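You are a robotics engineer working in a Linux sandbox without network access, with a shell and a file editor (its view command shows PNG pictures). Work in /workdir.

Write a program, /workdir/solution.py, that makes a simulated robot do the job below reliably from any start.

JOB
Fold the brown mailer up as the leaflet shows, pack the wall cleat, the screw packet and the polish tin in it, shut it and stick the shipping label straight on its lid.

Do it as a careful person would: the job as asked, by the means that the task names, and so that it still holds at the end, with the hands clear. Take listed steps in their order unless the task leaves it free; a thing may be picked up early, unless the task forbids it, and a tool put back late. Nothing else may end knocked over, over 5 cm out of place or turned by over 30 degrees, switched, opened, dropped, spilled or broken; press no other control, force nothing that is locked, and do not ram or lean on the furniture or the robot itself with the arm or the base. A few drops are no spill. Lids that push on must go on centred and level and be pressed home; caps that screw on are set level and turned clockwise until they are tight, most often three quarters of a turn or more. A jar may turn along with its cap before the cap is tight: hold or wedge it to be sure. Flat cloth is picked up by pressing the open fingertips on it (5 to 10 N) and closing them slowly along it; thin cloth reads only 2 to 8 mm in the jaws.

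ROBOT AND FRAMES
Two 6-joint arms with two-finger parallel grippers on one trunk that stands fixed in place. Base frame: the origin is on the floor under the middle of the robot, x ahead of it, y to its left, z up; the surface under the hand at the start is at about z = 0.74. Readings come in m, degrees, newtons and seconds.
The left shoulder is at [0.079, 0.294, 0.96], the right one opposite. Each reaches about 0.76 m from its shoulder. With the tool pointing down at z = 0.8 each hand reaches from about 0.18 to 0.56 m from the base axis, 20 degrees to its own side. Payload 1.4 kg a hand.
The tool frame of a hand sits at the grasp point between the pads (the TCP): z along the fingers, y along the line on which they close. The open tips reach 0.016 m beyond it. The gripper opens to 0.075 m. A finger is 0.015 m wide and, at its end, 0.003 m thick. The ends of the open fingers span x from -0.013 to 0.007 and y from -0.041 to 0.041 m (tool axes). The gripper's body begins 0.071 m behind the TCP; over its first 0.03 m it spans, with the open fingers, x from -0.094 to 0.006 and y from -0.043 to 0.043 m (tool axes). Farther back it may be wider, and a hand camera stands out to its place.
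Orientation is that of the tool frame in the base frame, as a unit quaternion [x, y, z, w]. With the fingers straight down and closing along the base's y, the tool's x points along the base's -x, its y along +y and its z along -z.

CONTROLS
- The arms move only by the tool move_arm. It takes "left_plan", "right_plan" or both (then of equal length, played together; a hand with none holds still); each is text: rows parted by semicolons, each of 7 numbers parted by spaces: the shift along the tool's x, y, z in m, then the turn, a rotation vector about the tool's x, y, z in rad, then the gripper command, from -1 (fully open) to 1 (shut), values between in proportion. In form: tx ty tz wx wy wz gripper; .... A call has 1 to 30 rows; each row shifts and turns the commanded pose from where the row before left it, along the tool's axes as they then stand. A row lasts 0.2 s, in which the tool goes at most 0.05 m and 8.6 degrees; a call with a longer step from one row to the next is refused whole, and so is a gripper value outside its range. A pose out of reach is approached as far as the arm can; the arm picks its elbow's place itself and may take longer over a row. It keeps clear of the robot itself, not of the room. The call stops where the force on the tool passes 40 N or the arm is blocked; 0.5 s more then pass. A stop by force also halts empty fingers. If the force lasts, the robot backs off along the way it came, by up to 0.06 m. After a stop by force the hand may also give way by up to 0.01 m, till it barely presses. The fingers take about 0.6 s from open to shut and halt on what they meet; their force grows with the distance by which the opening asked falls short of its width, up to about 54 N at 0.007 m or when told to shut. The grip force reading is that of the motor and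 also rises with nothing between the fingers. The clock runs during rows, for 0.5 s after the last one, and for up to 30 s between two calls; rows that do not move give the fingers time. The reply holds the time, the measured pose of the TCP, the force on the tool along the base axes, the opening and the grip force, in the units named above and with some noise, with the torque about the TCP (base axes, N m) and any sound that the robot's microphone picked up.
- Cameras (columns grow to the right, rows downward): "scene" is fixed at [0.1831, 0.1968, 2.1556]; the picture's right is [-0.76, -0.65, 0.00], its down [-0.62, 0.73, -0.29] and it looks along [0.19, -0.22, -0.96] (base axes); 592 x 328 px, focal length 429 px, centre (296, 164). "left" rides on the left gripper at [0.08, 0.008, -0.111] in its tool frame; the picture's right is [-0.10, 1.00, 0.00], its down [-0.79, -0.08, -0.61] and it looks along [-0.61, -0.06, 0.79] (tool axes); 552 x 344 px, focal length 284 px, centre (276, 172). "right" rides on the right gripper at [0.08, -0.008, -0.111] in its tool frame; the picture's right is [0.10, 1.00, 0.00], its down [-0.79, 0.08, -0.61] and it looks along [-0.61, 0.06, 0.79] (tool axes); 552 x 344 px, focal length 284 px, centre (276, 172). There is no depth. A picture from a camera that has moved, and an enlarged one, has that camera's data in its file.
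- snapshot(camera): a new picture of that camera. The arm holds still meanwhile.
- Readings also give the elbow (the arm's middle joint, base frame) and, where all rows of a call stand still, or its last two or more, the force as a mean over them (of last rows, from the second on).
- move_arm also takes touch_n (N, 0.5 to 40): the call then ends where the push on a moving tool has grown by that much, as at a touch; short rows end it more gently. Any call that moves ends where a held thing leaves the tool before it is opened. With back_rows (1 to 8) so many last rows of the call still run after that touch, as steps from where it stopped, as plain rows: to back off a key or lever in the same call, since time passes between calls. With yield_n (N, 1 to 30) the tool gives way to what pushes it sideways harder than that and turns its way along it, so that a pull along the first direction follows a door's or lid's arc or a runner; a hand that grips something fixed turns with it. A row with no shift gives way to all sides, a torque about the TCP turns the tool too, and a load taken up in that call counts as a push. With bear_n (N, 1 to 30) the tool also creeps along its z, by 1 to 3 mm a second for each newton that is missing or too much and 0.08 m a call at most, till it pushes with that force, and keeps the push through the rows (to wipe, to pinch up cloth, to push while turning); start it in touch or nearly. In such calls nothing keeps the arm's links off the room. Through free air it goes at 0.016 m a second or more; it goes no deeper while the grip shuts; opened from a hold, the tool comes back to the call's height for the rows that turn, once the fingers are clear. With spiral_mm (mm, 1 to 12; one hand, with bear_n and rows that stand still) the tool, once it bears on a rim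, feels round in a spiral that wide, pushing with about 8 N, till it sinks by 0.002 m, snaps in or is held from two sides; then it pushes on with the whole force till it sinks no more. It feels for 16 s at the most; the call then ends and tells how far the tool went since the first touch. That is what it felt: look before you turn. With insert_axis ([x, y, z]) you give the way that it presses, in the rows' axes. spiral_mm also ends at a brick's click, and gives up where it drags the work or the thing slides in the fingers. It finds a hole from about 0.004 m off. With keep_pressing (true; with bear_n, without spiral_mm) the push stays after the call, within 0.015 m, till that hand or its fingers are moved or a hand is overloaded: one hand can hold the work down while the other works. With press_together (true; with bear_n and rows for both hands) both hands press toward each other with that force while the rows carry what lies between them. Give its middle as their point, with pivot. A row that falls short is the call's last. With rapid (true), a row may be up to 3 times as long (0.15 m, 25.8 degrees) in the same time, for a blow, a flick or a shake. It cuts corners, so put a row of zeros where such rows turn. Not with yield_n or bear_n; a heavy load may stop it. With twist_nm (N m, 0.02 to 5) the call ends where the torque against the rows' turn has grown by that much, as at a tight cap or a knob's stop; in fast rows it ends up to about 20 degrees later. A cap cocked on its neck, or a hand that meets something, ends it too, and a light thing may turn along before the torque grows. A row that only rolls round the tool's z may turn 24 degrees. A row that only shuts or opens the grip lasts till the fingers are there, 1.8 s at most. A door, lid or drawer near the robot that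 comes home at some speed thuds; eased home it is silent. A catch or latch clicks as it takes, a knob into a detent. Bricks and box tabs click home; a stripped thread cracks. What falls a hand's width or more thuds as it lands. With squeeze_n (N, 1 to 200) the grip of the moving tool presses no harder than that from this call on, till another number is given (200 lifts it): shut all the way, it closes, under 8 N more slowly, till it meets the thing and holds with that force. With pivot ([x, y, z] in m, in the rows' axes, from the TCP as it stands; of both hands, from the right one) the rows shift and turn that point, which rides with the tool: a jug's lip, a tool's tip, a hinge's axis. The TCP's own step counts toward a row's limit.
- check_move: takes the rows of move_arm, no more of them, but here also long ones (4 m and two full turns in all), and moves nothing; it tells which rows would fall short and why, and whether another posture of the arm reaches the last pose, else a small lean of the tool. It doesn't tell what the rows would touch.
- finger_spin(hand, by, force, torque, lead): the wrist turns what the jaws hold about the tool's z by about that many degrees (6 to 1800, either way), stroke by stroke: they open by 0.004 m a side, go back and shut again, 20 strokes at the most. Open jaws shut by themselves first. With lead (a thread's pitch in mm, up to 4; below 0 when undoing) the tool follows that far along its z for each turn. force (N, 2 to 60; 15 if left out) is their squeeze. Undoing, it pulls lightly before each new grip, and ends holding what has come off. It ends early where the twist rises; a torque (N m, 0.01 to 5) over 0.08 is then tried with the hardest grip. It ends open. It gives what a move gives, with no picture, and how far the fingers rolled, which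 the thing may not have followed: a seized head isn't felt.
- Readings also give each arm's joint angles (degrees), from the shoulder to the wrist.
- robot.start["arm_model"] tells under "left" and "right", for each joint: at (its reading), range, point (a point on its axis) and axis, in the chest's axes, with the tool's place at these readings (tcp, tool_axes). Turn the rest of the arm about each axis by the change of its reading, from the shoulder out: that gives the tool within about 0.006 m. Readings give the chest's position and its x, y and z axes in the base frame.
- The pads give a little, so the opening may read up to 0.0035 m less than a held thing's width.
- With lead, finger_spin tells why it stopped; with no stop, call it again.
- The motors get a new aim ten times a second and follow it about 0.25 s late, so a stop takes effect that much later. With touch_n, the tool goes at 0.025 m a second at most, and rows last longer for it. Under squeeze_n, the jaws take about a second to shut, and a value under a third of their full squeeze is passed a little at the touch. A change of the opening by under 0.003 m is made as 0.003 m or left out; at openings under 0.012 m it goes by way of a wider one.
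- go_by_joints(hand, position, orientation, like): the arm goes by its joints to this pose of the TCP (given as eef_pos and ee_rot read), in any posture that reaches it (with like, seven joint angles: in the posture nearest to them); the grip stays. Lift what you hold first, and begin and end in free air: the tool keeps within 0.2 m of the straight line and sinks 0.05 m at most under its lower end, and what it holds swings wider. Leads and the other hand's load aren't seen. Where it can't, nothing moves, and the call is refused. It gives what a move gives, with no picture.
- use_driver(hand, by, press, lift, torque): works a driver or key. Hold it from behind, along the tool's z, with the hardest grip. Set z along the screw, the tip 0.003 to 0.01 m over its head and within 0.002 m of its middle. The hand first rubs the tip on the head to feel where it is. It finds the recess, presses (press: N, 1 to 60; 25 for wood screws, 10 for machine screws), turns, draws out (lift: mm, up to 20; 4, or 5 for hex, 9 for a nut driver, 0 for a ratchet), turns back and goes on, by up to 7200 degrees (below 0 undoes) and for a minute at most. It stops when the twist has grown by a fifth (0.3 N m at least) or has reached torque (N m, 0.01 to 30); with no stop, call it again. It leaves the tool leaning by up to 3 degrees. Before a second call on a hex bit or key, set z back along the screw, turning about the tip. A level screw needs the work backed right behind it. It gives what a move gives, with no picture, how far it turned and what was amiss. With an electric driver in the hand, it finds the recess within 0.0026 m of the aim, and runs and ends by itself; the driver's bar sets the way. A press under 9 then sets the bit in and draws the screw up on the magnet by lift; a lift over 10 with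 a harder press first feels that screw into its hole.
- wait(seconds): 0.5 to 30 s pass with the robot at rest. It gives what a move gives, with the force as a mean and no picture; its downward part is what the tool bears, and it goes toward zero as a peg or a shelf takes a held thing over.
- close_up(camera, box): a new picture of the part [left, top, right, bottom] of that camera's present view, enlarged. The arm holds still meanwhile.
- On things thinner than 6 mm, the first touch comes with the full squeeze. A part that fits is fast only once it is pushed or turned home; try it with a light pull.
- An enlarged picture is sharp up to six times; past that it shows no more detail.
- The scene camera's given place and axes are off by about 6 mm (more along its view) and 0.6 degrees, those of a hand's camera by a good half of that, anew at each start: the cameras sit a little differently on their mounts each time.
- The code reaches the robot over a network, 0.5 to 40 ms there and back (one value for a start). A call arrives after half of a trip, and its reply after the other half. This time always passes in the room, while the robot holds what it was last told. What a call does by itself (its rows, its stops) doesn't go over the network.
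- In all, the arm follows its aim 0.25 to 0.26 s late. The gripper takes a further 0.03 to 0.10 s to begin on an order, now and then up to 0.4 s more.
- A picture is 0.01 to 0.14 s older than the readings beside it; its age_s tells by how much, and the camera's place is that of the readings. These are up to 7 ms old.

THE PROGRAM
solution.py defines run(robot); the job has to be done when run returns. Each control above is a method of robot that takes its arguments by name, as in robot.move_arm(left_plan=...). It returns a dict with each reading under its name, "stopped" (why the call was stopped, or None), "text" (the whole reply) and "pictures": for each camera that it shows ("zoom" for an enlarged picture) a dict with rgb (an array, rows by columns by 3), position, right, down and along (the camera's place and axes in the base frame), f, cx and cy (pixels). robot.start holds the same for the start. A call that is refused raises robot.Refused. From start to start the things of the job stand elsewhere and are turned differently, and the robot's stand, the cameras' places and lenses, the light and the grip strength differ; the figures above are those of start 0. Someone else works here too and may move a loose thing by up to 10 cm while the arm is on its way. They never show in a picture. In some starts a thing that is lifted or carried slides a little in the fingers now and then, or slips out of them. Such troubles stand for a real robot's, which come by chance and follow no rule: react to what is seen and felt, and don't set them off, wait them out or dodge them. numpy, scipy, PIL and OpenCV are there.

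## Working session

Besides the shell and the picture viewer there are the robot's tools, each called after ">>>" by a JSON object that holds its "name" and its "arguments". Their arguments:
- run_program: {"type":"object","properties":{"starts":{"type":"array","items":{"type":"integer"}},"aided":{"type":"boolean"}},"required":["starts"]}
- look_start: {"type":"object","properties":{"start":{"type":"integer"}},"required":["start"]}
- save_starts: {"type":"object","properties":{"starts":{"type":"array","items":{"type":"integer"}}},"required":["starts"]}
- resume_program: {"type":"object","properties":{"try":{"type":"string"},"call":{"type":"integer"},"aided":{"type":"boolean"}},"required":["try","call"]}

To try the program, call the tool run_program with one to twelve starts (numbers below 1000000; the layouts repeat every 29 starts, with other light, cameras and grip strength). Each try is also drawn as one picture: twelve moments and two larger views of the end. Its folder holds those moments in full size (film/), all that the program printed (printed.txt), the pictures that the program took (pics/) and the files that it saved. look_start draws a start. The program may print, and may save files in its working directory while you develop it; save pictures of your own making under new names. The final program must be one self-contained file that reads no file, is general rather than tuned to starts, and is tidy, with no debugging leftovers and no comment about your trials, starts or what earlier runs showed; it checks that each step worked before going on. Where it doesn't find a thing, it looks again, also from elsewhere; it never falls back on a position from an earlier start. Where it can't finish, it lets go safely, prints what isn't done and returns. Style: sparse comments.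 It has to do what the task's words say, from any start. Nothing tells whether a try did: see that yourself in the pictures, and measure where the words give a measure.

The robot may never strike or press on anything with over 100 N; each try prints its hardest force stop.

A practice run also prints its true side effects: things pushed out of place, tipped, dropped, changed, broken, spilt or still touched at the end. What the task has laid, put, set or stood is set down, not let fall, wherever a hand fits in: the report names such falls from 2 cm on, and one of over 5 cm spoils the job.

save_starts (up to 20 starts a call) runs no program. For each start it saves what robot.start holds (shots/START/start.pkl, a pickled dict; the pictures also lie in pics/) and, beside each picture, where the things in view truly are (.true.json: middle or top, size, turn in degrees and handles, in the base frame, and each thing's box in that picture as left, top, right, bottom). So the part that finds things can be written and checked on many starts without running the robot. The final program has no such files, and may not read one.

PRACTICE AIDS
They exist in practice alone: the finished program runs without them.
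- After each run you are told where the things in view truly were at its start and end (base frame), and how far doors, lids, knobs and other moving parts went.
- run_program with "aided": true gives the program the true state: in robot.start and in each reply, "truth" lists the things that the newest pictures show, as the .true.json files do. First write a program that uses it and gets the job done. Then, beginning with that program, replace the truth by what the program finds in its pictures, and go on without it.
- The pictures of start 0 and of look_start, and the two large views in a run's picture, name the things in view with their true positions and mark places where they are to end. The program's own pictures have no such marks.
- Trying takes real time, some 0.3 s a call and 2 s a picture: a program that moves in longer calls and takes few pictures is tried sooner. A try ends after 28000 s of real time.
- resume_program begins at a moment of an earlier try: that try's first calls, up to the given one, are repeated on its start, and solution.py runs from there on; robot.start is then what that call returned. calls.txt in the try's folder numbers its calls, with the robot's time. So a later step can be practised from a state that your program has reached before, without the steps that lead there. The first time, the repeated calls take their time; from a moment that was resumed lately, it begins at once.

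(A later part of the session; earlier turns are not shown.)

```bash
cd /workdir && cat src/k_job.py
```

```text
# ---------------------------------------------------------------- the job

def is_at(mailer, place, slack=1):
    d = gap(mailer.place, place)
    return norm(d[:2]) < 0.012 * slack and abs(np.degrees(d[5])) < 3.5 * slack


class Job:
    def __init__(self, robot):
        self.rig = Rig(robot)
        self.mailer = self.stations = None
        self.clicks = 0

    def see(self, angles=None, *free):
        self.mailer = observe(self.rig, self.mailer.folded(angles or {}), *free)

    def attempt(self, move, *args):
        """Makes a move; if it goes wrong the hands come home, so that what has come of it can be seen."""
        try:
            move(self.rig, *args)
            return True
        except Trouble as trouble:
            print(f'Looking again, as {trouble}')
            free_hands(self.rig, self.mailer)
            return False
        finally:
            self.rig.anchor()

    def stays(self, name, angle, move, *args):
        """Folds a panel and looks whether it stays near an angle."""
        felt = self.attempt(move, self.mailer, *args)
        self.see({name: angle} if felt else {}, name)
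        return 0.72 < self.mailer.angles[name] / angle < 1.45

    def crease(self, name, *args):
        if not any(self.stays(name, *args) for _ in range(3)):
            raise Trouble(f'the {name} does not stay folded')

    def pinch_flat(self, name, move, hand, carrier):
        """Folds a panel that is hard to see edge on; the jaws' width tells whether it lay flat on its carrier."""
        for _ in range(4):
            felt = self.attempt(move, self.mailer, hand)
            self.see({name: 92} if felt else {}, *carrier)
            if felt:
                return
        raise Trouble(f'the {name} does not get folded')

    def bring(self, place, slack):
        for _ in range(3):
            if not is_at(self.mailer, place, slack):
                self.attempt(draw_blank, self.mailer, place)
                self.see({}, 'back')

    def place_box(self, place):
        for _ in range(3):
            if not is_at(self.mailer, place, 2):
                self.attempt(move_box, self.mailer, place)
                self.see({}, 'lid')

    def look_round(self):
        rig = self.rig
        views = [View(rig.robot.start['pictures']['scene'], rig.gain['scene'])]
        rig.move({hand: [(parked(hand), JAW)] for hand in HANDS}, rest=1)
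        views.append(rig.look('scene'))
        rig.bench = Bench(views)
        for _ in range(3):
            self.mailer, agrees = calibrate(rig)
            if agrees:
                break
        else:
            raise Trouble('the cameras and the arms do not agree')
        for view in views:
            view.T = rig.scene.T
        rig.bench = Bench(views)
        locate_label(rig, self.mailer)
        travel(rig, 'right', parked('right'))
        self.stations = Stations(rig.bench)

    def lay_out(self):
        rig, stations = self.rig, self.stations
        for count in range(24):
            locate_items(rig, ITEMS, self.mailer)
            self.see()
            route = blank_route(rig.bench, self.mailer.place, stations.flat)
            box = Mailer(stations.packing, FORMED)
            move = Staging(rig, self.mailer, box, route, (stations.flat, stations.folding)).next_move()
            if move:
                self.attempt(rearrange, self.mailer, *move)
            elif is_at(self.mailer, stations.flat, 1.2 + count / 20):
                return
            else:
                self.attempt(steer_blank, route[:10])
        raise Trouble('the flat mailer does not get to where it can be folded')

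    def fold_back(self):
        for hand in HANDS:
            self.crease(f'{hand} back ear', 92, crease_back_ear, hand)
        self.crease('back', 45, crease_back_wall, self.stations.folding)

    def fold_front(self):
        for count, (slack, push) in enumerate(((1.3, 9), (1, 13), (0.6, 11), (0.6, 13), (0.6, 15))):
            self.bring(self.stations.folding, slack)
            overhang = self.rig.bench.front - self.mailer.at(0, -134.3)[0]
            if overhang < (0.035 if count % 2 else 0.002) and self.attempt(ease_front_wall, self.mailer):
                self.see({'front': 25}, 'front', 'back')
                push = 0
            if self.stays('front', 85, crease_front_wall, push * (self.mailer.angles['front'] < 20)):
                break
        else:
            raise Trouble('the front wall does not stay folded')
        self.mailer.angles['front'] = 85
        for hand in HANDS:
            self.pinch_flat(f'{hand} front ear', crease_front_ear, hand, ())

    def side(self, hand):
        return Side(self.rig, self.mailer, hand)

    def hold_back_upright(self):
        """The side wall latches only over an ear that stands square."""
        side, taken = self.side('right'), self.mailer.angles['back']
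        pitch, asked, missing = max(taken - 50, -4), taken, 90.5 - taken
        pinch_ear(side, taken, (36, 38), pitch)
        for _ in range(3):
            swing_back_wall(side, taken, asked, asked + missing, (36, 38), pitch)
            self.see({'back': 88}, 'back')
            asked, missing = asked + missing, np.clip(88.5 - self.mailer.angles['back'], -4, 4)
            if abs(missing) < 1.5:
                break

    def latched(self):
        """The hands whose walls are home; each wall has two tabs that click."""
        return HANDS[:(self.rig.clicks - self.clicks + 1) // 2]

    def roll_wall(self, hand):
        if self.mailer.angles[f'{hand} outer']:
            straddle_wall(self.side(hand))
        else:
            roll_side_wall(self.rig, self.mailer, hand)
        latch_wall(self.side(hand), lambda: hand in self.latched())
        self.mailer.angles |= side_wall(hand)
        let_go(self.side(OTHER[hand]))
        withdraw(self.rig, OTHER[hand])

    def roll_walls(self, rig):
        """Rolls the side walls that are not latched yet; one hand steadies the box while the other works."""
        if self.latched():
            grip_wall(self.side('left'))
        else:
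            self.hold_back_upright()
            self.roll_wall('left')
        slide(rig, self.mailer, self.stations.last_wall, 'left')
        self.see({'back': 89, 'front': 88})
        self.roll_wall('right')
        slide(rig, self.mailer, self.stations.packing, 'right')
        let_go(self.side('right'), 0.04, 0.085)
        rig.go('right', parked('right'))

    def fold_sides(self):
        self.clicks = self.rig.clicks
        for _ in range(6):
            self.attempt(self.roll_walls)
            if self.latched() == HANDS:
                self.see(FORMED, 'lid')
                return self.place_box(self.stations.packing)
            self.see(side_wall('left') | {'back': 86} if self.latched() else {}, 'back')
            hand = HANDS[len(self.latched())]
            rolled = is_rolled(self.side(hand))
            self.see(side_wall(hand, rolled) | {'back': 86 if rolled or self.latched() else 45}, 'back')
        raise Trouble('the side walls do not get rolled in')

    def pack(self):
        rig, loose = self.rig, list(ITEMS)
        for _ in range(12):
            locate_items(rig, loose, self.mailer)
            name = loose[0]
            grasp = best_grasp(rig, name, rig.bench.items[name], self.mailer, LEANS[name])
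            move = None if grasp else Staging(rig, self.mailer, self.mailer).next_move()
            if grasp:
                self.attempt(carry, name, grasp, self.mailer)
            elif move:
                self.attempt(rearrange, self.mailer, *move)
            else:
                raise Trouble(f'the {name} is out of reach')
            self.see({}, 'lid')
            if is_packed(rig, self.mailer, name):
                del loose[0], rig.bench.items[name]
            if not loose:
                return
        raise Trouble(f'the {loose[0]} does not get into the box')

    def fold_lid(self):
        for hand, place in zip(HANDS, (self.stations.left_wing, self.stations.shutting)):
            self.place_box(place)
            self.pinch_flat(f'{hand} wing', crease_wing, hand, ['lid'])
        for _ in range(3):
            if self.attempt(crease_tuck, self.mailer):
                return self.see({'lid': -12, 'tuck': 84}, 'lid')
            self.see({}, 'lid')
        raise Trouble('the tuck does not get folded')

    def shut(self):
        is_shut(self.rig, self.mailer)
        for _ in range(4):
            place, felt = self.mailer.place, self.attempt(shut_lid, self.mailer)
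            self.see({'lid': 91 if felt else 35, 'back': 91, 'tuck': 90})
            if felt and is_at(self.mailer, place, 1.5) and is_shut(self.rig, self.mailer):
                return
        raise Trouble('the lid does not stay shut')

    def label(self):
        rig, tried = self.rig, []
        for _ in range(7):
            label = locate_label(rig, self.mailer)
            pinch, take, lay, spot, place = plan_label(rig, label, self.mailer.place, tried)
            dbg_note('plan', pinch.roll, pinch.lean, take, lay, heading(spot), place[:2, 3] * 1000, heading(place))
            if not is_at(self.mailer, place, 1.5):
                self.attempt(push_box, self.mailer, place)
                self.see()
                continue
            tried.append((pinch.roll, pinch.lean, take))
            if self.attempt(take_label, label, pinch, take):
                self.see()
                frame = self.mailer.place @ spot
                aim = aim_label(rig, pinch, lay, frame)
                if aim is not None or on_feeder(rig, label[:3, 3], self.mailer)[1] < 0.7:
                    break
                rig.go('right', (rig.goal('right'), JAW), rest=2)
        else:
            raise Trouble('the label does not come off its feeder')
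        self.attempt(lay_label, pinch, lay, frame, frame if aim is None else aim)
        spots = [(x * way, y) for y, way in ((33, 1), (0, -1), (-36, 1)) for x in (-30, 0, 30)]
        if not any(self.attempt(press_lid, self.mailer, spots) for _ in range(2)):
            raise Trouble('the label does not get pressed down')
        self.see()
        frame = self.mailer.place @ spot
        stuck, share = fit_label([rig.zoom(apply(frame, flat(rectangle(LABEL))), 0.03)], frame,
                                 vec(0.012, 0.012, 0.0005, 0.002, 0.002, 0.08), (14, 8, 4, 2, 1.5))
        dbg_note('stuck', round(share, 2), gap(frame, stuck)[:3] * 1000, np.degrees(gap(frame, stuck)[3:]))
        if share < 0.5 or abs(np.degrees(gap(frame, stuck)[5])) > 5:
            raise Trouble('the label does not lie straight on the lid')


STEPS = (Job.look_round, Job.lay_out, Job.fold_back, Job.fold_front, Job.fold_sides, Job.pack, Job.fold_lid, Job.shut, Job.label)
```

```bash
cd /workdir && cat src/g_fold.py
```

```text
# ---------------------------------------------------------------- folding

SETTING = 9  # seconds that a crease is held for it to keep most of its fold


class Side:
    """One hand's view of the mailer, in mm: u points from the middle to the hand's side, y to the lid, z up."""

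    def __init__(self, rig, mailer, hand):
        self.rig, self.mailer, self.hand, self.s = rig, mailer, hand, -SIDE[hand]

    def at(self, u, y, z, panel='floor'):
        return self.mailer.at(self.s * u, y, z, panel)

    def facing(self, inward=0, away=0, yaw=0):
        """Hand axes: the fingers point inward and away by these angles; at yaw 0 they close along u."""
        R = turn(EY, self.s * inward) @ turn(EX, away) @ turn(EZ, self.s * yaw) @ axes(-EZ, -EY)
        return self.mailer.place[:3, :3] @ R

    def tip(self, R, u, y, z, out=0):
        """The pose with the fingertips' middle, or the point out mm toward the outer finger, at a place."""
        return tool(R, self.at(u, y, z), TIP + EY * SIDE[self.hand] * out * MM)

    def go(self, *path, **options):
        self.rig.go(self.hand, *path, **options)

    def outward(self):
        """The fingertips' u."""
        return self.s * apply(inv(self.mailer.place) @ self.rig.where(self.hand), TIP)[0] / MM


def hold_down(side, R, u, y, z=2, force=16):
    rig, hand = side.rig, side.hand
    side.go((side.tip(R, u + 8, y + 6, 93 + z), 0), side.tip(R, u, y + 6, 40 + z), rest=1)
    T = side.tip(R, u, y, z)
    side.go(side.tip(R, u, y, 12 + z), T, step=0.012, rest=1)
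    asked = force - 5
    for _ in range(3):
        side.go(rig.arm[hand].pushing(T, -EZ * asked), step=0.004, rest=2)
        missing = force + 2 - rig.force(hand)[2]
        if abs(missing) < 3:
            break
        asked += 0.7 * missing
    dbg('held', side)


class Flap:
    """A panel that lies flat, worked by one hand's outer finger. r is measured outward from its hinge."""

    def __init__(self, side, hinge, out, length, push=8):
        self.side, self.hinge, self.out, self.length, self.push = side, vec(*hinge), vec(*out), length, push
        self.yaw = 97  # the tip's lower corner leads

    def finger(self, r, z, lean, jaw, push=(0, 0)):
        side = self.side
        if self.out[0]:
            R, offset = side.facing(lean), jaw / 2
        else:
            R, offset = side.facing(10, lean, self.yaw), -jaw / 2
        T = side.tip(R, *(self.hinge + r * self.out), z, offset)
        force = side.mailer.way(*(-push[0] * self.out * (side.s, 1)), push[1])
        return side.rig.arm[side.hand].pushing(T, force), jaw * MM

    def beyond(self):
        """How far outside the free edge the outer finger stands (mm)."""
        side = self.side
        off = apply(side.rig.where(side.hand), TIP) - apply(self.finger(self.length, 0, 12, 60)[0], TIP)
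        return off @ side.mailer.way(*(self.out * (side.s, 1))) / MM

    def catch(self, low, tries=1):
        """Lifts the free edge with the finger's pad, far enough for it to stay off the table."""
        side, L = self.side, self.length
        side.go(self.finger(L + 7, 40, 12, 60), rest=1)
        side.go(self.finger(L + 7, 4, 12, 60), step=0.012)
        for left in range(tries)[::-1]:
            side.go(self.finger(L + 7, low, 12, 60), step=0.008, rest=1)
            dbg('down', side)
            on_top = side.rig.force(side.hand)[2] > 9
            side.go(self.finger(L, low, 12, 60, (self.push, 0)), step=0.01, rest=min(left, 2))
            dbg_note('beyond', low, self.beyond(), side.rig.force(side.hand))
            if not left or -10 < self.beyond() < 0.5:
                break
            if self.beyond() > 0:  # the table's edge is in the way
                low += 1.3
            elif on_top:
                raise Trouble('the finger finds no edge to lift')
            else:
                side.go(self.finger(L - 5, 6, 12, 60), self.finger(L + 7, 6, 12, 60), step=0.01)
                low -= 2.5
        side.go(self.finger(L, low + 20, 12, 60, (self.push, 0)), step=0.001)
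        dbg('edge', side)
        side.go(*[self.finger(L * cosd(a), L * sind(a) - 4, 12, np.interp(a, (30, 60), (60, 36)),
                              (np.interp(a, (10, 50), (self.push, 4)), 0)) for a in range(20, 71, 10)], step=0.006)
        dbg('lifted', side)
        side.go(self.finger(L - 5, L - 5, 12, 50), step=0.015)

    def sweep(self, end, grasp=15):
        """Gets a finger under the lifted edge and carries it on round the hinge."""
        self.yaw, path = 88, []
        self.side.go(self.finger(self.length + 12, 45, 12, 60), self.finger(self.length + 8, 4, 12, 60), step=0.015, rest=1)
        dbg('out', self.side)
        for a in np.linspace(20, end, 13):
            lean, jaw = np.interp(a, (20, 80), (12, 36)), np.interp(a, (30, 70), (60, 34))
            slope = max(a, 90 - lean)
            r, z = self.length * vec(cosd(a), sind(a)) - grasp * vec(cosd(slope), sind(slope))
            down = max(a - 80, 0)
            path.append(self.finger(r, max(z, 4), lean, jaw, 4 * vec(cosd(down), -sind(down))))
        self.side.go(*path, step=0.008, rest=1)
        dbg('swept', self.side)

    def flatten(self):
        r = 22 - self.length
        self.side.go(self.finger(r, 16, 36, 34, (1, -5)), self.finger(r, 9, 36, 34, (0, -12)), step=0.008, rest=2)
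        dbg('flat', self.side)
        self.side.go(self.finger(r + 3, 22, 36, 34))

    def leave(self):
        r = 22 - self.length
        self.side.go(self.finger(r + 20, 55, 36, 34), self.finger(r + 55, 90, 25, 34), step=0.02)
        dbg('free', self.side)


def lift_off(side):
    """Takes a holding finger off the floor, away from the front wall."""
    T = side.rig.where(side.hand)
    side.go(*[shifted(T, side.mailer.way(0, y, z) * MM) for y, z in ((0, 10), (12, 20), (14, 60), (10, 110))],
            step=0.015)
    side.go(parked(side.hand))


def withdraw(rig, *hands):
    rig.move({hand: [shifted(rig.goal(hand), EZ * 0.07), parked(hand)] for hand in hands})


def crease_back_ear(rig, mailer, hand):
    side, other = Side(rig, mailer, hand), Side(rig, mailer, OTHER[hand])
    hold_down(other, other.facing(20, 10), 42, 96)
    ear = Flap(side, (100.4, 96), (1, 0), 61)
    ear.catch(-8)
    ear.sweep(140)
    ear.flatten()
    ear.leave()
    withdraw(rig, *HANDS)


def on_ear(side, wall, pitch, spot, dz=0):
    """The pose that holds the standing back ear at a spot (mm along the wall, mm off it)."""
    y, z = turn(EZ, wall)[:2, :2] @ spot
    return side.tip(side.facing(0, pitch), 100, 65.6 + y, 1.5 + z + dz)


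def expect_layers(side, layers, what):
    if not -2 < side.rig.width(side.hand) / MM - 3 * layers < 3:
        raise Trouble(f'the {side.hand} hand has not got {what}')


def pinch_ear(side, wall, spot, pitch=0):
    side.go((on_ear(side, wall, pitch, spot, 55), 0.035), rest=1)
    side.go(on_ear(side, wall, pitch, spot), step=0.02, rest=1)
    side.go((on_ear(side, wall, pitch, spot), 0), rest=4)
    expect_layers(side, 1, 'the back ear')


def swing_back_wall(side, taken, start, end, spot, pitch=0):
    """Swings the wall by its ear, which was taken at some angle; the hand rises where it bears too hard."""
    def held(wall, rise):
        return on_ear(side, wall, pitch + wall - taken, spot, rise - 2.5 * np.clip((wall - taken) / 20, 0, 1))

    rise = (side.rig.goal(side.hand) - held(start, 0))[2, 3] / MM
    for leg in np.array_split(np.linspace(start, end, 9)[1:], 1 + int(max(end - start, 0) / 14)):
        side.go(*[held(wall, rise) for wall in leg], step=0.008, rest=1)
        rise += max(side.rig.force(side.hand)[2] - 14, 0) / 4
        dbg('swing%d' % leg[-1], side)


def let_go(side, jaw=0.025, back=0.07):
    T = side.rig.goal(side.hand)
    side.go((T, jaw), rest=2)
    side.go(shifted(T, -T[:3, 2] * back), step=0.025)


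def slide(rig, mailer, place, *hands):
    shift = place @ inv(mailer.place)
    rig.move({hand: [shift @ rig.goal(hand)] for hand in hands}, step=0.012, swing=3, rest=1)
    mailer.place = place


def crease_back_wall(rig, mailer, place):
    """Also draws the blank to a place while both hands hold it."""
    right, left = Side(rig, mailer, 'right'), Side(rig, mailer, 'left')
    start, pitch = mailer.angles['back'], np.interp(mailer.place[0, 3], (0.275, 0.33), (-22, 0))
    pinch_ear(right, start, (11, 40), pitch)
    swing_back_wall(right, start, start, 48, (11, 40), pitch)
    pinch_ear(left, 48, (30, 38))
    slide(rig, mailer, place @ pose(None, vec(-6, -19, 0) * MM), *HANDS)  # the swings push the blank on by this much
    let_go(right)
    right.go(parked('right'))
    swing_back_wall(left, 48, 48, 94, (30, 38))
    rig.pause(SETTING)
    dbg('94', left)
    swing_back_wall(left, 48, 94, 50, (30, 38))
    let_go(left)
    left.go(parked('left'))


def ease_front_wall(rig, mailer):
    """Raises the floor from the held front wall, so that the wall then stands off the table."""
    right, left = Side(rig, mailer, 'right'), Side(rig, mailer, 'left')
    back = mailer.angles['back']

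    def swing(*angles):
        places = [about(mailer.at(0, -65.6, 1.5), mailer.way(1, 0), a) @ mailer.place for a in angles]
        left.go(*[on_ear(Side(rig, Mailer(place), 'left'), back - 0.4 * a, -0.4 * a, (30, 38))
                  for place, a in zip(places, angles)], step=0.01, rest=1)
        dbg('tilt%d' % angles[-1], left)

    R = right.facing(18, 12, 88)
    hold_down(right, R, 62, -84, z=5)
    pinch_ear(left, back, (30, 38))
    swing(10, 20, 30, 40, 50, 58)
    rig.pause(SETTING)
    swing(50, 40, 30)
    right.go(right.tip(R, 62, -85, 15), right.tip(R, 66, -95, 55), right.tip(R, 80, -95, 100), step=0.015)
    swing(20, 10, 0)
    let_go(left)
    rig.move({hand: [parked(hand)] for hand in HANDS})


def crease_front_wall(rig, mailer, push):
    side, other = Side(rig, mailer, 'right'), Side(rig, mailer, 'left')
    hold_down(other, other.facing(24, -7, 78), 35, 38, force=21)
    wall = Flap(side, (28, -65.6), (0, -1), 68.7, push)
    if push:
        wall.catch(-3.5, 7)
    else:
        side.go(side.tip(side.facing(10, 12, 88), 28, -110, 90))
    wall.sweep(147)
    rig.pause(SETTING)
    dbg('set', side)
    wall.leave()
    withdraw(rig, *HANDS)


def crease_front_ear(rig, mailer, hand):
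    side, other = Side(rig, mailer, hand), Side(rig, mailer, OTHER[hand])
    hold_down(other, other.facing(8, 5), 50, -57)  # this finger also backs the wall
    frame = mailer.folded({'front': 89}).frames()['front']
    R = frame[:3, :3] @ turn(EZ, side.s * 20) @ axes(EY, side.s * EX)

    def jaws(u, far, near, y=-103, push=(0, 0)):
        T = tool(R, apply(frame, vec(side.s * u, y, (far + near) / 2) * MM))
        return rig.arm[hand].pushing(T, frame[:3, :3] @ vec(side.s * push[0], 0, push[1])), (far - near) * MM

    side.go(jaws(150, -22, -42, -150), rest=1)
    side.go(jaws(150, -22, -42), step=0.02, rest=1)
    dbg('behind', side)
    side.go(jaws(151, 12, -20, push=(0, 2)), jaws(139, 28, -22, push=(-1.5, 1)), jaws(120, 38, -22, push=(-2.5, 0)), step=0.008, rest=1)
    dbg('90', side)
    side.go(jaws(102, 42, -14, push=(-2.5, 0)), jaws(88, 38, -4, push=(-2, 0)), jaws(80, 28, 0, push=(-1.5, 0)), jaws(72, 20, 0), step=0.008, rest=1)
    dbg('150', side)
    side.go(jaws(72, 4, 4), rest=5, squeeze_n=18)
    dbg('shut', side)
    expect_layers(side, 2.3, 'the front ear flat on its wall')
    side.go(jaws(72, 22, 0), rest=1, squeeze_n=200)
    dbg('open', side)
    side.go(jaws(76, 34, 0, -120), jaws(90, 36, -2, -145), jaws(120, 40, -10, -165), step=0.012)
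    dbg('free', side)
    side.go(parked(hand))
    lift_off(other)


def roll_side_wall(rig, mailer, hand):
    side, other = Side(rig, mailer, hand), Side(rig, mailer, OTHER[hand])
    level = rig.goal(other.hand)

    def far(u, z, lean, away, jaw=0, push=(0, 0)):
        T = side.tip(side.facing(lean, away), u, -8, z, -jaw / 2)
        return rig.arm[hand].pushing(T, mailer.way(side.s * push[0], 0, push[1])), jaw * MM

    def spot(outer, inner, d=50):
        half = (outer + inner) / 2
        return (vec(103.3, 1.5) + 69.1 * vec(cosd(outer), sind(outer)) + 6.7 * vec(cosd(half), sind(half))
                + d * vec(cosd(inner), sind(inner)) + 4 * vec(sind(inner), -cosd(inner)))

    side.go(far(262, 90, 32, 10))
    for tilt in (9, 12, 15):  # the other hand tips the blank, so that the finger gets under its edge
        side.go(far(264, 10, 32, 10), step=0.02)
        other.go(about(other.at(103, 0, 0), mailer.way(0, other.s), tilt) @ level, swing=2, rest=1)
        dbg('tilted', side)
        side.go(far(231, 10, 32, 10), step=0.01, rest=1)
        dbg('under', side)
        if side.outward() < 236.5:
            break
    other.go(level, swing=2, rest=1)

    def rolled(outer, inner, d, lean, away, jaw, force=2):
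        return far(*spot(outer, inner, d), lean, away, jaw, force * vec(-sind(inner), min(cosd(inner), 0)))

    side.go(far(218, 28, 32, 12, push=(-1, 0)), rolled(35, 60, 48, 32, 16, 20), rolled(55, 80, 42, 32, 20, 40),
            rolled(75, 102, 38, 28, 25, 60), rolled(92, 125, 38, 22, 27, 72), step=0.008, rest=1)
    dbg('90', side)
    side.go(rolled(92, 150, 38, 16, 27, 72, 3), rolled(92, 170, 38, 13, 27, 72, 3), step=0.008, rest=1)
    dbg('168', side)
    side.go(rolled(90, 190, 38, 10, 27, 66, 4), rolled(90, 210, 42, 5, 27, 58, 4), rolled(90, 228, 50, 0, 27, 52, 4),
            step=0.008, rest=1)
    dbg('228', side)
    side.go(far(75, 26, 0, 27, 42), far(88, 24, 0, 27, 22), step=0.008, rest=1)
    dbg('250', side)


def latch_wall(side, is_latched):
    """Squeezes a rolled wall and draws its inner layer down until the tabs click home; keeps hold of it."""
    rig, R = side.rig, side.facing(0, 27)
    for z, squeeze in ((27, 12), (32, 12), (36, 15), (32, 18), (36, 18), (28, 18), (36, 18)):
        side.go((side.tip(R, 99, -8, z), 0.022), step=0.008, rest=1)
        side.go((side.tip(R, 105, -8, z), 0.022), (side.tip(R, 100, -8, z), 0), rest=5, squeeze_n=200)
        dbg('shut', side)
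        if rig.width(side.hand) < 0.006:
            raise Trouble(f'the {side.hand} wall has not rolled over')
        if rig.width(side.hand) < 0.012:
            side.go(side.tip(R, 100, -8, z), rest=1, squeeze_n=squeeze)
            for low in (z - 7, z - 12, 11):
                if is_latched() or rig.force(side.hand)[2] > 27:
                    break
                side.go(side.tip(R, 100, -8, low), step=0.002, rest=2)
                dbg('drag', side)
        if is_latched():
            side.go(shifted(rig.where(side.hand), EZ * MM), rest=2, squeeze_n=200)
            return
        side.go((rig.goal(side.hand), 0.022), rest=2)
    raise Trouble(f'the tabs of the {side.hand} wall do not click home')


def is_rolled(side):
    """Whether the table shows where a side wall would lie."""
    points = np.array([side.at(u, y, 10) for u in (140, 152, 164) for y in (-40, -15, 10)])
    return card_evidence(side.rig.zoom(points, 0.1), points).mean() < 0


def astride(side, panel, u, y, far, near, lean, push=(0, 0)):
    """Pose and jaw width for fingers that lie along a standing panel, far and near mm inside of its outer face."""
    frame = side.mailer.frames()[panel]
    down = 1 if panel == 'front' else -1
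    R = frame[:3, :3] @ turn(EZ, side.s * down * lean) @ axes(down * EY, side.s * EX)
    T = tool(R, apply(frame, vec(side.s * u, y, (far + near) / 2) * MM))
    return side.rig.arm[side.hand].pushing(T, frame[:3, :3] @ vec(side.s * push[0], 0, push[1])), (far - near) * MM


def crease_wing(rig, mailer, hand):
    side, other = Side(rig, mailer, hand), Side(rig, mailer, OTHER[hand])
    other.go(astride(other, 'lid', 120, 335, 24, -21, 50))
    other.go(astride(other, 'lid', 55, 280, 24, -21, 50), step=0.02, rest=1)
    other.go(astride(other, 'lid', 55, 280, 1.5, 1.5, 50), rest=4)
    dbg('held', other)
    expect_layers(other, 1, 'the lid')

    def jaws(u, far, near, y=205, push=(0, 0)):
        return astride(side, 'lid', u, y, far, near, 60, push)

    side.go(jaws(190, -15, -35, 240))
    side.go(jaws(140, -15, -35), step=0.02, rest=1)
    dbg('behind', side)
    side.go(jaws(141, 12, -20, push=(0, 2)), jaws(131, 28, -18, push=(-1.5, 1)), jaws(112, 38, -14, push=(-2.5, 0)), step=0.008, rest=1)
    dbg('90', side)
    side.go(jaws(94, 42, -6, push=(-3, 0)), jaws(80, 38, -2, push=(-2.5, 0)), jaws(72, 28, -2, push=(-1.5, 0)), jaws(62, 20, -2), step=0.008, rest=1)
    dbg('150', side)
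    side.go(jaws(62, 4, 4), rest=8, squeeze_n=25)
    dbg('shut', side)
    expect_layers(side, 2, 'the wing flat on the lid')
    side.go(jaws(62, 24, -4), rest=1, squeeze_n=200)
    side.go(jaws(80, 42, -6), jaws(105, 48, -8, 215), jaws(160, 48, -8, 245), step=0.012)
    dbg('free', side)
    side.go(parked(hand))
    let_go(other, 0.04, 0.085)
    other.go(parked(other.hand))


def straddle_wall(side):
    R = side.facing(0, 27)
    side.go((side.tip(R, 100, -40, 110), 0.04))
    side.go(side.tip(R, 100, -8, 35), step=0.02, rest=1)


def grip_wall(side):
    straddle_wall(side)
    side.go((side.rig.goal(side.hand), 0), rest=4)
    expect_layers(side, 3, 'the side wall')
```

```bash
cd /workdir && cat src/h_pack.py
```

```text
# ---------------------------------------------------------------- sliding, carrying and packing

SURE = 0.75  # how well a shape must fit for an item to count as found
BERTHS = {'wall cleat': (0, 36, 90, 21), 'screw packet': (-44, -14, 90, 0), 'polish tin': (38, -25, 0, 0)}
# where fingertips may bear on the flat blank (mm); on small panels far apart they turn it best
HOLDS = both_sides([(130, -100), (140, 0), (210, 0), (130, 100), (122, 205), (45, 294), (50, -100)])
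PRESSES = {15: 0, 3: 0.4, 27: 0.6}  # leans of the fingers and how unwelcome each is


def following(rig, hand, points, mailer=None, presses=PRESSES):
    """The longest run of poses, all leaning alike, that sets a hand's shut fingertips on these points; and its merit."""
    points = list(itertools.takewhile(lambda point: point[0] > rig.bench.front + 0.015, points))
    best = ([], -2)
    for yaw, (lean, cost) in itertools.product((-20, -50, 10, -80), presses.items()):
        poses = [tool(leaning(SIDE[hand] * yaw, lean), point, CORNER) for point in points]
        rooms = list(itertools.takewhile(lambda room: room > 7, (rig.ease(hand, T, mailer, 0) for T in poses)))
        merit = min(rooms + [36]) / 12 - cost if rooms else -2
        if len(rooms) / 2 + merit > len(best[0]) / 2 + best[1]:
            best = (poses[:len(rooms)], merit)
    return best


def shove(rig, paths, mailer=None, force=4):
    """Bears on what is under the fingertips at the start of their paths and draws it along."""
    def dragging(hand, A, B):
        way = unit(B[:3, 3] - A[:3, 3] - EZ * 0.2 * MM)
        return shifted(rig.arm[hand].pushing(shifted(B, way * 5 * MM), force * (0.9 * way - EZ), CORNER), EZ * extra[hand][2])

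    extra = {}
    for hand, path in paths.items():
        travel(rig, hand, shifted(path[0], EZ * 0.04), mailer, 0)
        extra[hand] = settle(rig, hand, shifted(path[0], EZ * 0.008), 0)
    bear_down(rig, {hand: path[0] for hand, path in paths.items()}, extra, force)
    dbg_note('shove', len(paths['left']), *[((apply(rig.where(h), TIP) - apply(p[0], TIP)) * 1000, rig.force(h), round(np.degrees(np.arccos(-p[0][2, 2]))), extra[h] * 1000) for h, p in paths.items()])
    rig.move({hand: [dragging(hand, A, B) for A, B in zip(path, path[1:])] for hand, path in paths.items()}, step=0.011, rest=1)
    dbg_note('  end', *[((apply(rig.where(h), TIP) - apply(p[-1], TIP)) * 1000, rig.force(h)) for h, p in paths.items()])
    rig.move({hand: [shifted(rig.where(hand), EZ * 0.06)] for hand in paths}, step=0.015)
    for hand in paths:
        travel(rig, hand, parked(hand), mailer, JAW)


def steer_blank(rig, route):
    """Slides the flat blank with a fingertip of each hand along as much of a route as they can follow."""
    runs = {hand: [(hold, *following(rig, hand, [apply(T, vec(*hold, 3) * MM) for T in route])) for hold in HOLDS]
            for hand in HANDS}
    best = (-np.inf, None)
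    for (a, left, merit), (b, right, other) in itertools.product(*runs.values()):
        span = norm(np.subtract(a, b))
        score = min(merit, other) + min(span, 380) / 50
        if span > 200 and score + min(len(left), len(right)) / 2 > best[0]:
            stages = list(itertools.takewhile(lambda poses: apart(rig, *poses) > 30, zip(left, right)))
            if len(stages) > 1 and score + len(stages) / 2 > best[0]:
                best = (score + len(stages) / 2, stages)
                dbg_spots = (a, b)
    if best[1] is None:
        raise Trouble('the hands do not reach the blank to slide it')
    dbg_note('steer', dbg_spots, len(best[1]), len(route), route[len(best[1]) - 1][:2, 3] * 1000, heading(route[len(best[1]) - 1]))
    shove(rig, dict(zip(HANDS, zip(*best[1]))))


def draw_blank(rig, mailer, place):
    """Slides the blank by the ear of its raised back wall."""
    side = Side(rig, mailer, 'left')
    pinch_ear(side, mailer.angles['back'], (30, 38))
    slide(rig, mailer, place, 'left')
    let_go(side)
    side.go(parked('left'))


def between(start, end):
    count = 3 + int(norm(gap(start, end) * (1, 1, 0, 0, 0, 0.1)) / 0.015)
    return [blend(start, end, t) for t in np.linspace(0, 1, count)]


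def push_box(rig, mailer, place):
    """Clamps the shut box between the fingertips of both hands and slides it to a place."""
    def clamp(*stages, **options):
        def on(side, u, z, force=0):
            T = side.tip(side.facing(18, 28 if side.hand == 'right' else 8), u, 0, z)
            return rig.arm[side.hand].pushing(T, side.mailer.way(-side.s * force, 0)), 0

        rig.move({hand: [on(Side(rig, Mailer(at), hand), *stage) for at, *stage in stages] for hand in HANDS}, **options)
        dbg_note('clamp', *[(tipat(rig, Mailer(stages[-1][0]), h), rig.force(h)) for h in HANDS])

    start = mailer.place
    clamp((start, 150, 110), (start, 125, 38), rest=1)
    clamp((start, 108, 38), (start, 108, 38, 7), step=0.006, rest=2)
    clamp(*[(at, 108, 38, 7) for at in between(start, place)], step=0.01, swing=3, rest=2)
    clamp((place, 125, 38), (place, 150, 110), step=0.015)
    rig.move({hand: [(parked(hand), JAW)] for hand in HANDS})


def move_box(rig, mailer, place):
    side = Side(rig, mailer, 'right')
    grip_wall(side)
    slide(rig, mailer, place, 'right')
    let_go(side, 0.04, 0.085)
    side.go(parked('right'))


def locate_items(rig, names, mailer):
    """Finds items from above or with the left hand's camera, which moves on while one stays hidden."""
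    bench, missing = rig.bench, list(names)
    for aside in (vec(0, 0, 0), vec(-0.01, -0.14, 0.01), vec(0.07, 0.04, 0), vec(-0.06, 0.02, 0)):
        travel(rig, 'left', shifted(parked('left'), aside), mailer, JAW)
        views = [rig.look('left'), rig.look('scene')]
        for name in list(missing):
            place, fit = max((find_item(view, name, bench) for view in views), key=lambda found: found[1])
            dbg_item(rig, name, place, fit)
            if fit > SURE:
                if norm(place[:3, 3] - bench.sightings.get(name, 0)) > 0.006:  # else a closer look may know better
                    bench.items[name], bench.sightings[name] = place, place[:3, 3]
                missing.remove(name)
        if not missing:
            return
    raise Trouble(f'the {missing[0]} is not to be seen')


def look_closely(rig, name, T, mailer):
    """Looks at an item from above a pose of the left hand, and tells whether it showed."""
    place = rig.bench.items[name]
    views = [shifted(T, EZ * 0.07 + T[:3, 0] * back) for back in (0.025, 0, -0.025)]
    travel(rig, 'left', max(views, key=lambda view: min(rig.arm['left'].room(view), 2)), mailer, JAW)
    seen, fit = find_item(rig.look('left'), name, rig.bench)
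    dbg_item(rig, name, seen, fit)
    if fit > SURE:
        rig.bench.items[name] = seen
        if norm(seen[:3, 3] - place[:3, 3]) > 0.015:
            raise Trouble(f'the {name} is no longer where it was')
    return fit > SURE


def lower_round(rig, name, T, jaw):
    """Brings the open fingers down round an item, stepping aside where one lands on it; returns their shift from T."""
    extra = settle(rig, 'left', shifted(T, EZ * 0.022), jaw, 3 * MM)
    for _ in range(3):
        for height in (12, 7, 3):
            rig.go('left', shifted(T, extra + EZ * height * MM), step=0.006, rest=2)
            dbg_note('  lower', height, (apply(rig.where('left'), TIP) - apply(T, TIP)) * 1000, rig.force('left'), np.cross(T[:3, 1], EZ) @ rig.reply['left_ft_torque'])
            if rig.force('left')[2] > 12:
                break
        else:
            return extra
        blocked = np.sign(np.cross(T[:3, 1], EZ) @ rig.reply['left_ft_torque'])
        rig.go('left', shifted(T, extra + EZ * 0.022), step=0.01)
        extra = extra + T[:3, 1] * blocked * 6 * MM
        rig.go('left', shifted(T, extra + EZ * 0.022), rest=1)
    raise Trouble(f'the fingers do not get down round the {name}')


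def pick(rig, name, T, mailer):
    """Grips an item with the left hand, whose pose T is set right by a last look and returned."""
    width, before = ITEMS[name][0] * MM, rig.bench.items[name]
    if not look_closely(rig, name, T, mailer):
        raise Trouble(f'the {name} does not show from close by')
    place, ground = rig.bench.items[name], Ground(others(rig.bench, name) + lying(mailer))
    twist = 0 if name == 'polish tin' else wrap(heading(place) - heading(before), 180)
    T = tool(turn(EZ, twist) @ T[:3, :3], place[:3, 3] + EZ * MM)
    jaw = min(width + next((play for play in (0.03, 0.025) if grasp_room(rig, name, T, mailer, ground, play) > 20), 0.02), JAW)
    extra = lower_round(rig, name, T, jaw)
    for roll in (0, 4, -4):  # a finger that is off the table slides up the cleat's bevel
        bear_down(rig, {'left': about(apply(T, TIP), T[:3, 0], roll) @ T}, {'left': extra}, 3.5)
        dbg_note('low', (apply(rig.where('left'), TIP) - apply(T, TIP)) * 1000, rig.force('left'))
        if apply(rig.where('left'), TIP)[2] > TABLE + 0.006:
            raise Trouble(f'the fingers do not get down round the {name}')
        rig.go('left', (rig.goal('left'), 0), rest=6, squeeze_n=30)
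        dbg_note('held', rig.width('left') * 1000)
        if not is_held(rig, name):
            break
        if rig.width('left') > width - 3 * MM:
            rig.laden = True
            return T
        rig.go('left', (rig.goal('left'), jaw), rest=3)
    raise Trouble(f'the {name} is not firmly in the fingers')


def is_held(rig, name):
    return rig.grip['left'] == 1 and -8 < rig.width('left') / MM - ITEMS[name][0] < 3


def set_down(rig, name, T, mailer):
    travel(rig, 'left', shifted(T, EZ * 0.035), mailer)
    extra = settle(rig, 'left', shifted(T, EZ * 0.012), 0, 3 * MM)
    rig.go('left', shifted(T, extra + EZ * 2 * MM), step=0.005, rest=1)
    dbg_note('set', (apply(rig.where('left'), TIP) - apply(T, TIP)) * 1000, rig.force('left'))
    rig.laden = False
    rig.go('left', (rig.goal('left'), ITEMS[name][0] * MM + 0.016), rest=3, squeeze_n=200)
    rig.go('left', shifted(T, extra + EZ * 0.06), step=0.015)


def carry(rig, name, grasp, mailer, goal=None):
    """Takes an item to a place on the table or, with no place given, into the box; failing that, back."""
    T = pick(rig, name, grasp[0], mailer)
    try:
        rig.go('left', shifted(T, EZ * 0.01), shifted(T, EZ * 0.035), step=0.012)
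        if goal is None:
            put_in(rig, mailer, name, grasp[1])
        else:
            set_down(rig, name, tool(leaning(heading(goal) - 90, grasp[1]), goal[:3, 3] + EZ * MM), mailer)
    except Trouble:
        if is_held(rig, name):
            rig.go('left', shifted(rig.where('left'), EZ * (0.03 if goal is not None else 0.09)), step=0.015)
            set_down(rig, name, T, mailer)
        raise


def rearrange(rig, mailer, name, grasp, goal):
    """Carries an item to a place or, with no grasp, drags it by some shifts."""
    dbg_note('stage', name, goal[:2, 3] * 1000 if grasp else goal[-1] * 1000)
    if grasp:
        return carry(rig, name, grasp, mailer, goal)
    spots = [vec(0, share * ITEMS[name][1] * MM, THICK) for share in (0, -0.3, 0.3, -0.38, 0.38)]

    def plan(shifts):
        return [following(rig, 'left', apply(rig.bench.items[name], spot) + shifts, mailer, PRESSES | {39: 1.4}) for spot in spots]

    for T in [T for path, _ in plan([np.zeros(3)]) for T in path][:1]:
        look_closely(rig, name, T, mailer)
    runs = plan([np.zeros(3), *goal])
    path = runs[int(np.argmax([len(path) + merit - 100 * norm(spot[:2]) if len(path) > 1 else -np.inf
                               for (path, merit), spot in zip(runs, spots)]))][0]
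    if len(path) < 2:
        raise Trouble(f'the left hand does not reach the {name}')
    shove(rig, {'left': path}, mailer)


def put_in(rig, mailer, name, lean):
    x, y, yaw, tilt = BERTHS[name]
    level = mailer.place[:3, :3] @ leaning(90 - yaw, lean)
    R = turn(mailer.way(1, 0), tilt) @ level
    width = ITEMS[name][0]

    def raised(z):
        return tool(R, mailer.at(x, y - z * np.tan(np.radians(tilt)), 3 + z + width / 2 * sind(tilt)))

    gate, rim = tool(level, mailer.at(-250, -20, 120)), shifted(raised(105), mailer.way(-70, -10) * MM)
    travel(rig, 'left', gate, mailer)
    rig.go('left', rim, raised(95), step=0.03, rest=1)
    extra = settle(rig, 'left', raised(28), 0)
    rig.go('left', shifted(raised(2), extra), step=0.007, rest=1)
    dbg_note('down', tipat(rig, mailer, 'left'), rig.force('left'), extra * 1000, rig.width('left') * 1000)
    rig.laden = False
    rig.go('left', (shifted(raised(2), extra), (width + 6 + tilt / 4) * MM), rest=3, squeeze_n=200)
    rig.go('left', shifted(raised(25), extra), step=0.01)
    rig.go('left', raised(95), rim, gate, step=0.03)
    travel(rig, 'left', parked('left'), mailer, JAW)


def share_in_box(view, mailer, name):
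    """How much of an item's face the camera sees on the box's floor."""
    step = 2 * MM
    floor = apply(mailer.place, grid((-0.095, -0.062), (0.095, 0.062), step, THICK))
    area = cv2.contourArea(np.float32(item_outline(name)[:, :2]))
    return view.sample(np.float32(item_mask(view, name)), view.project(floor), 0).sum() * step ** 2 / area


def is_packed(rig, mailer, name):
    share = share_in_box(rig.zoom(rim_points(mailer)[RIM_PANEL == 0], 0.04), mailer, name)
    dbg_note('in box', name, round(share, 2))
    return share > 0.3
```

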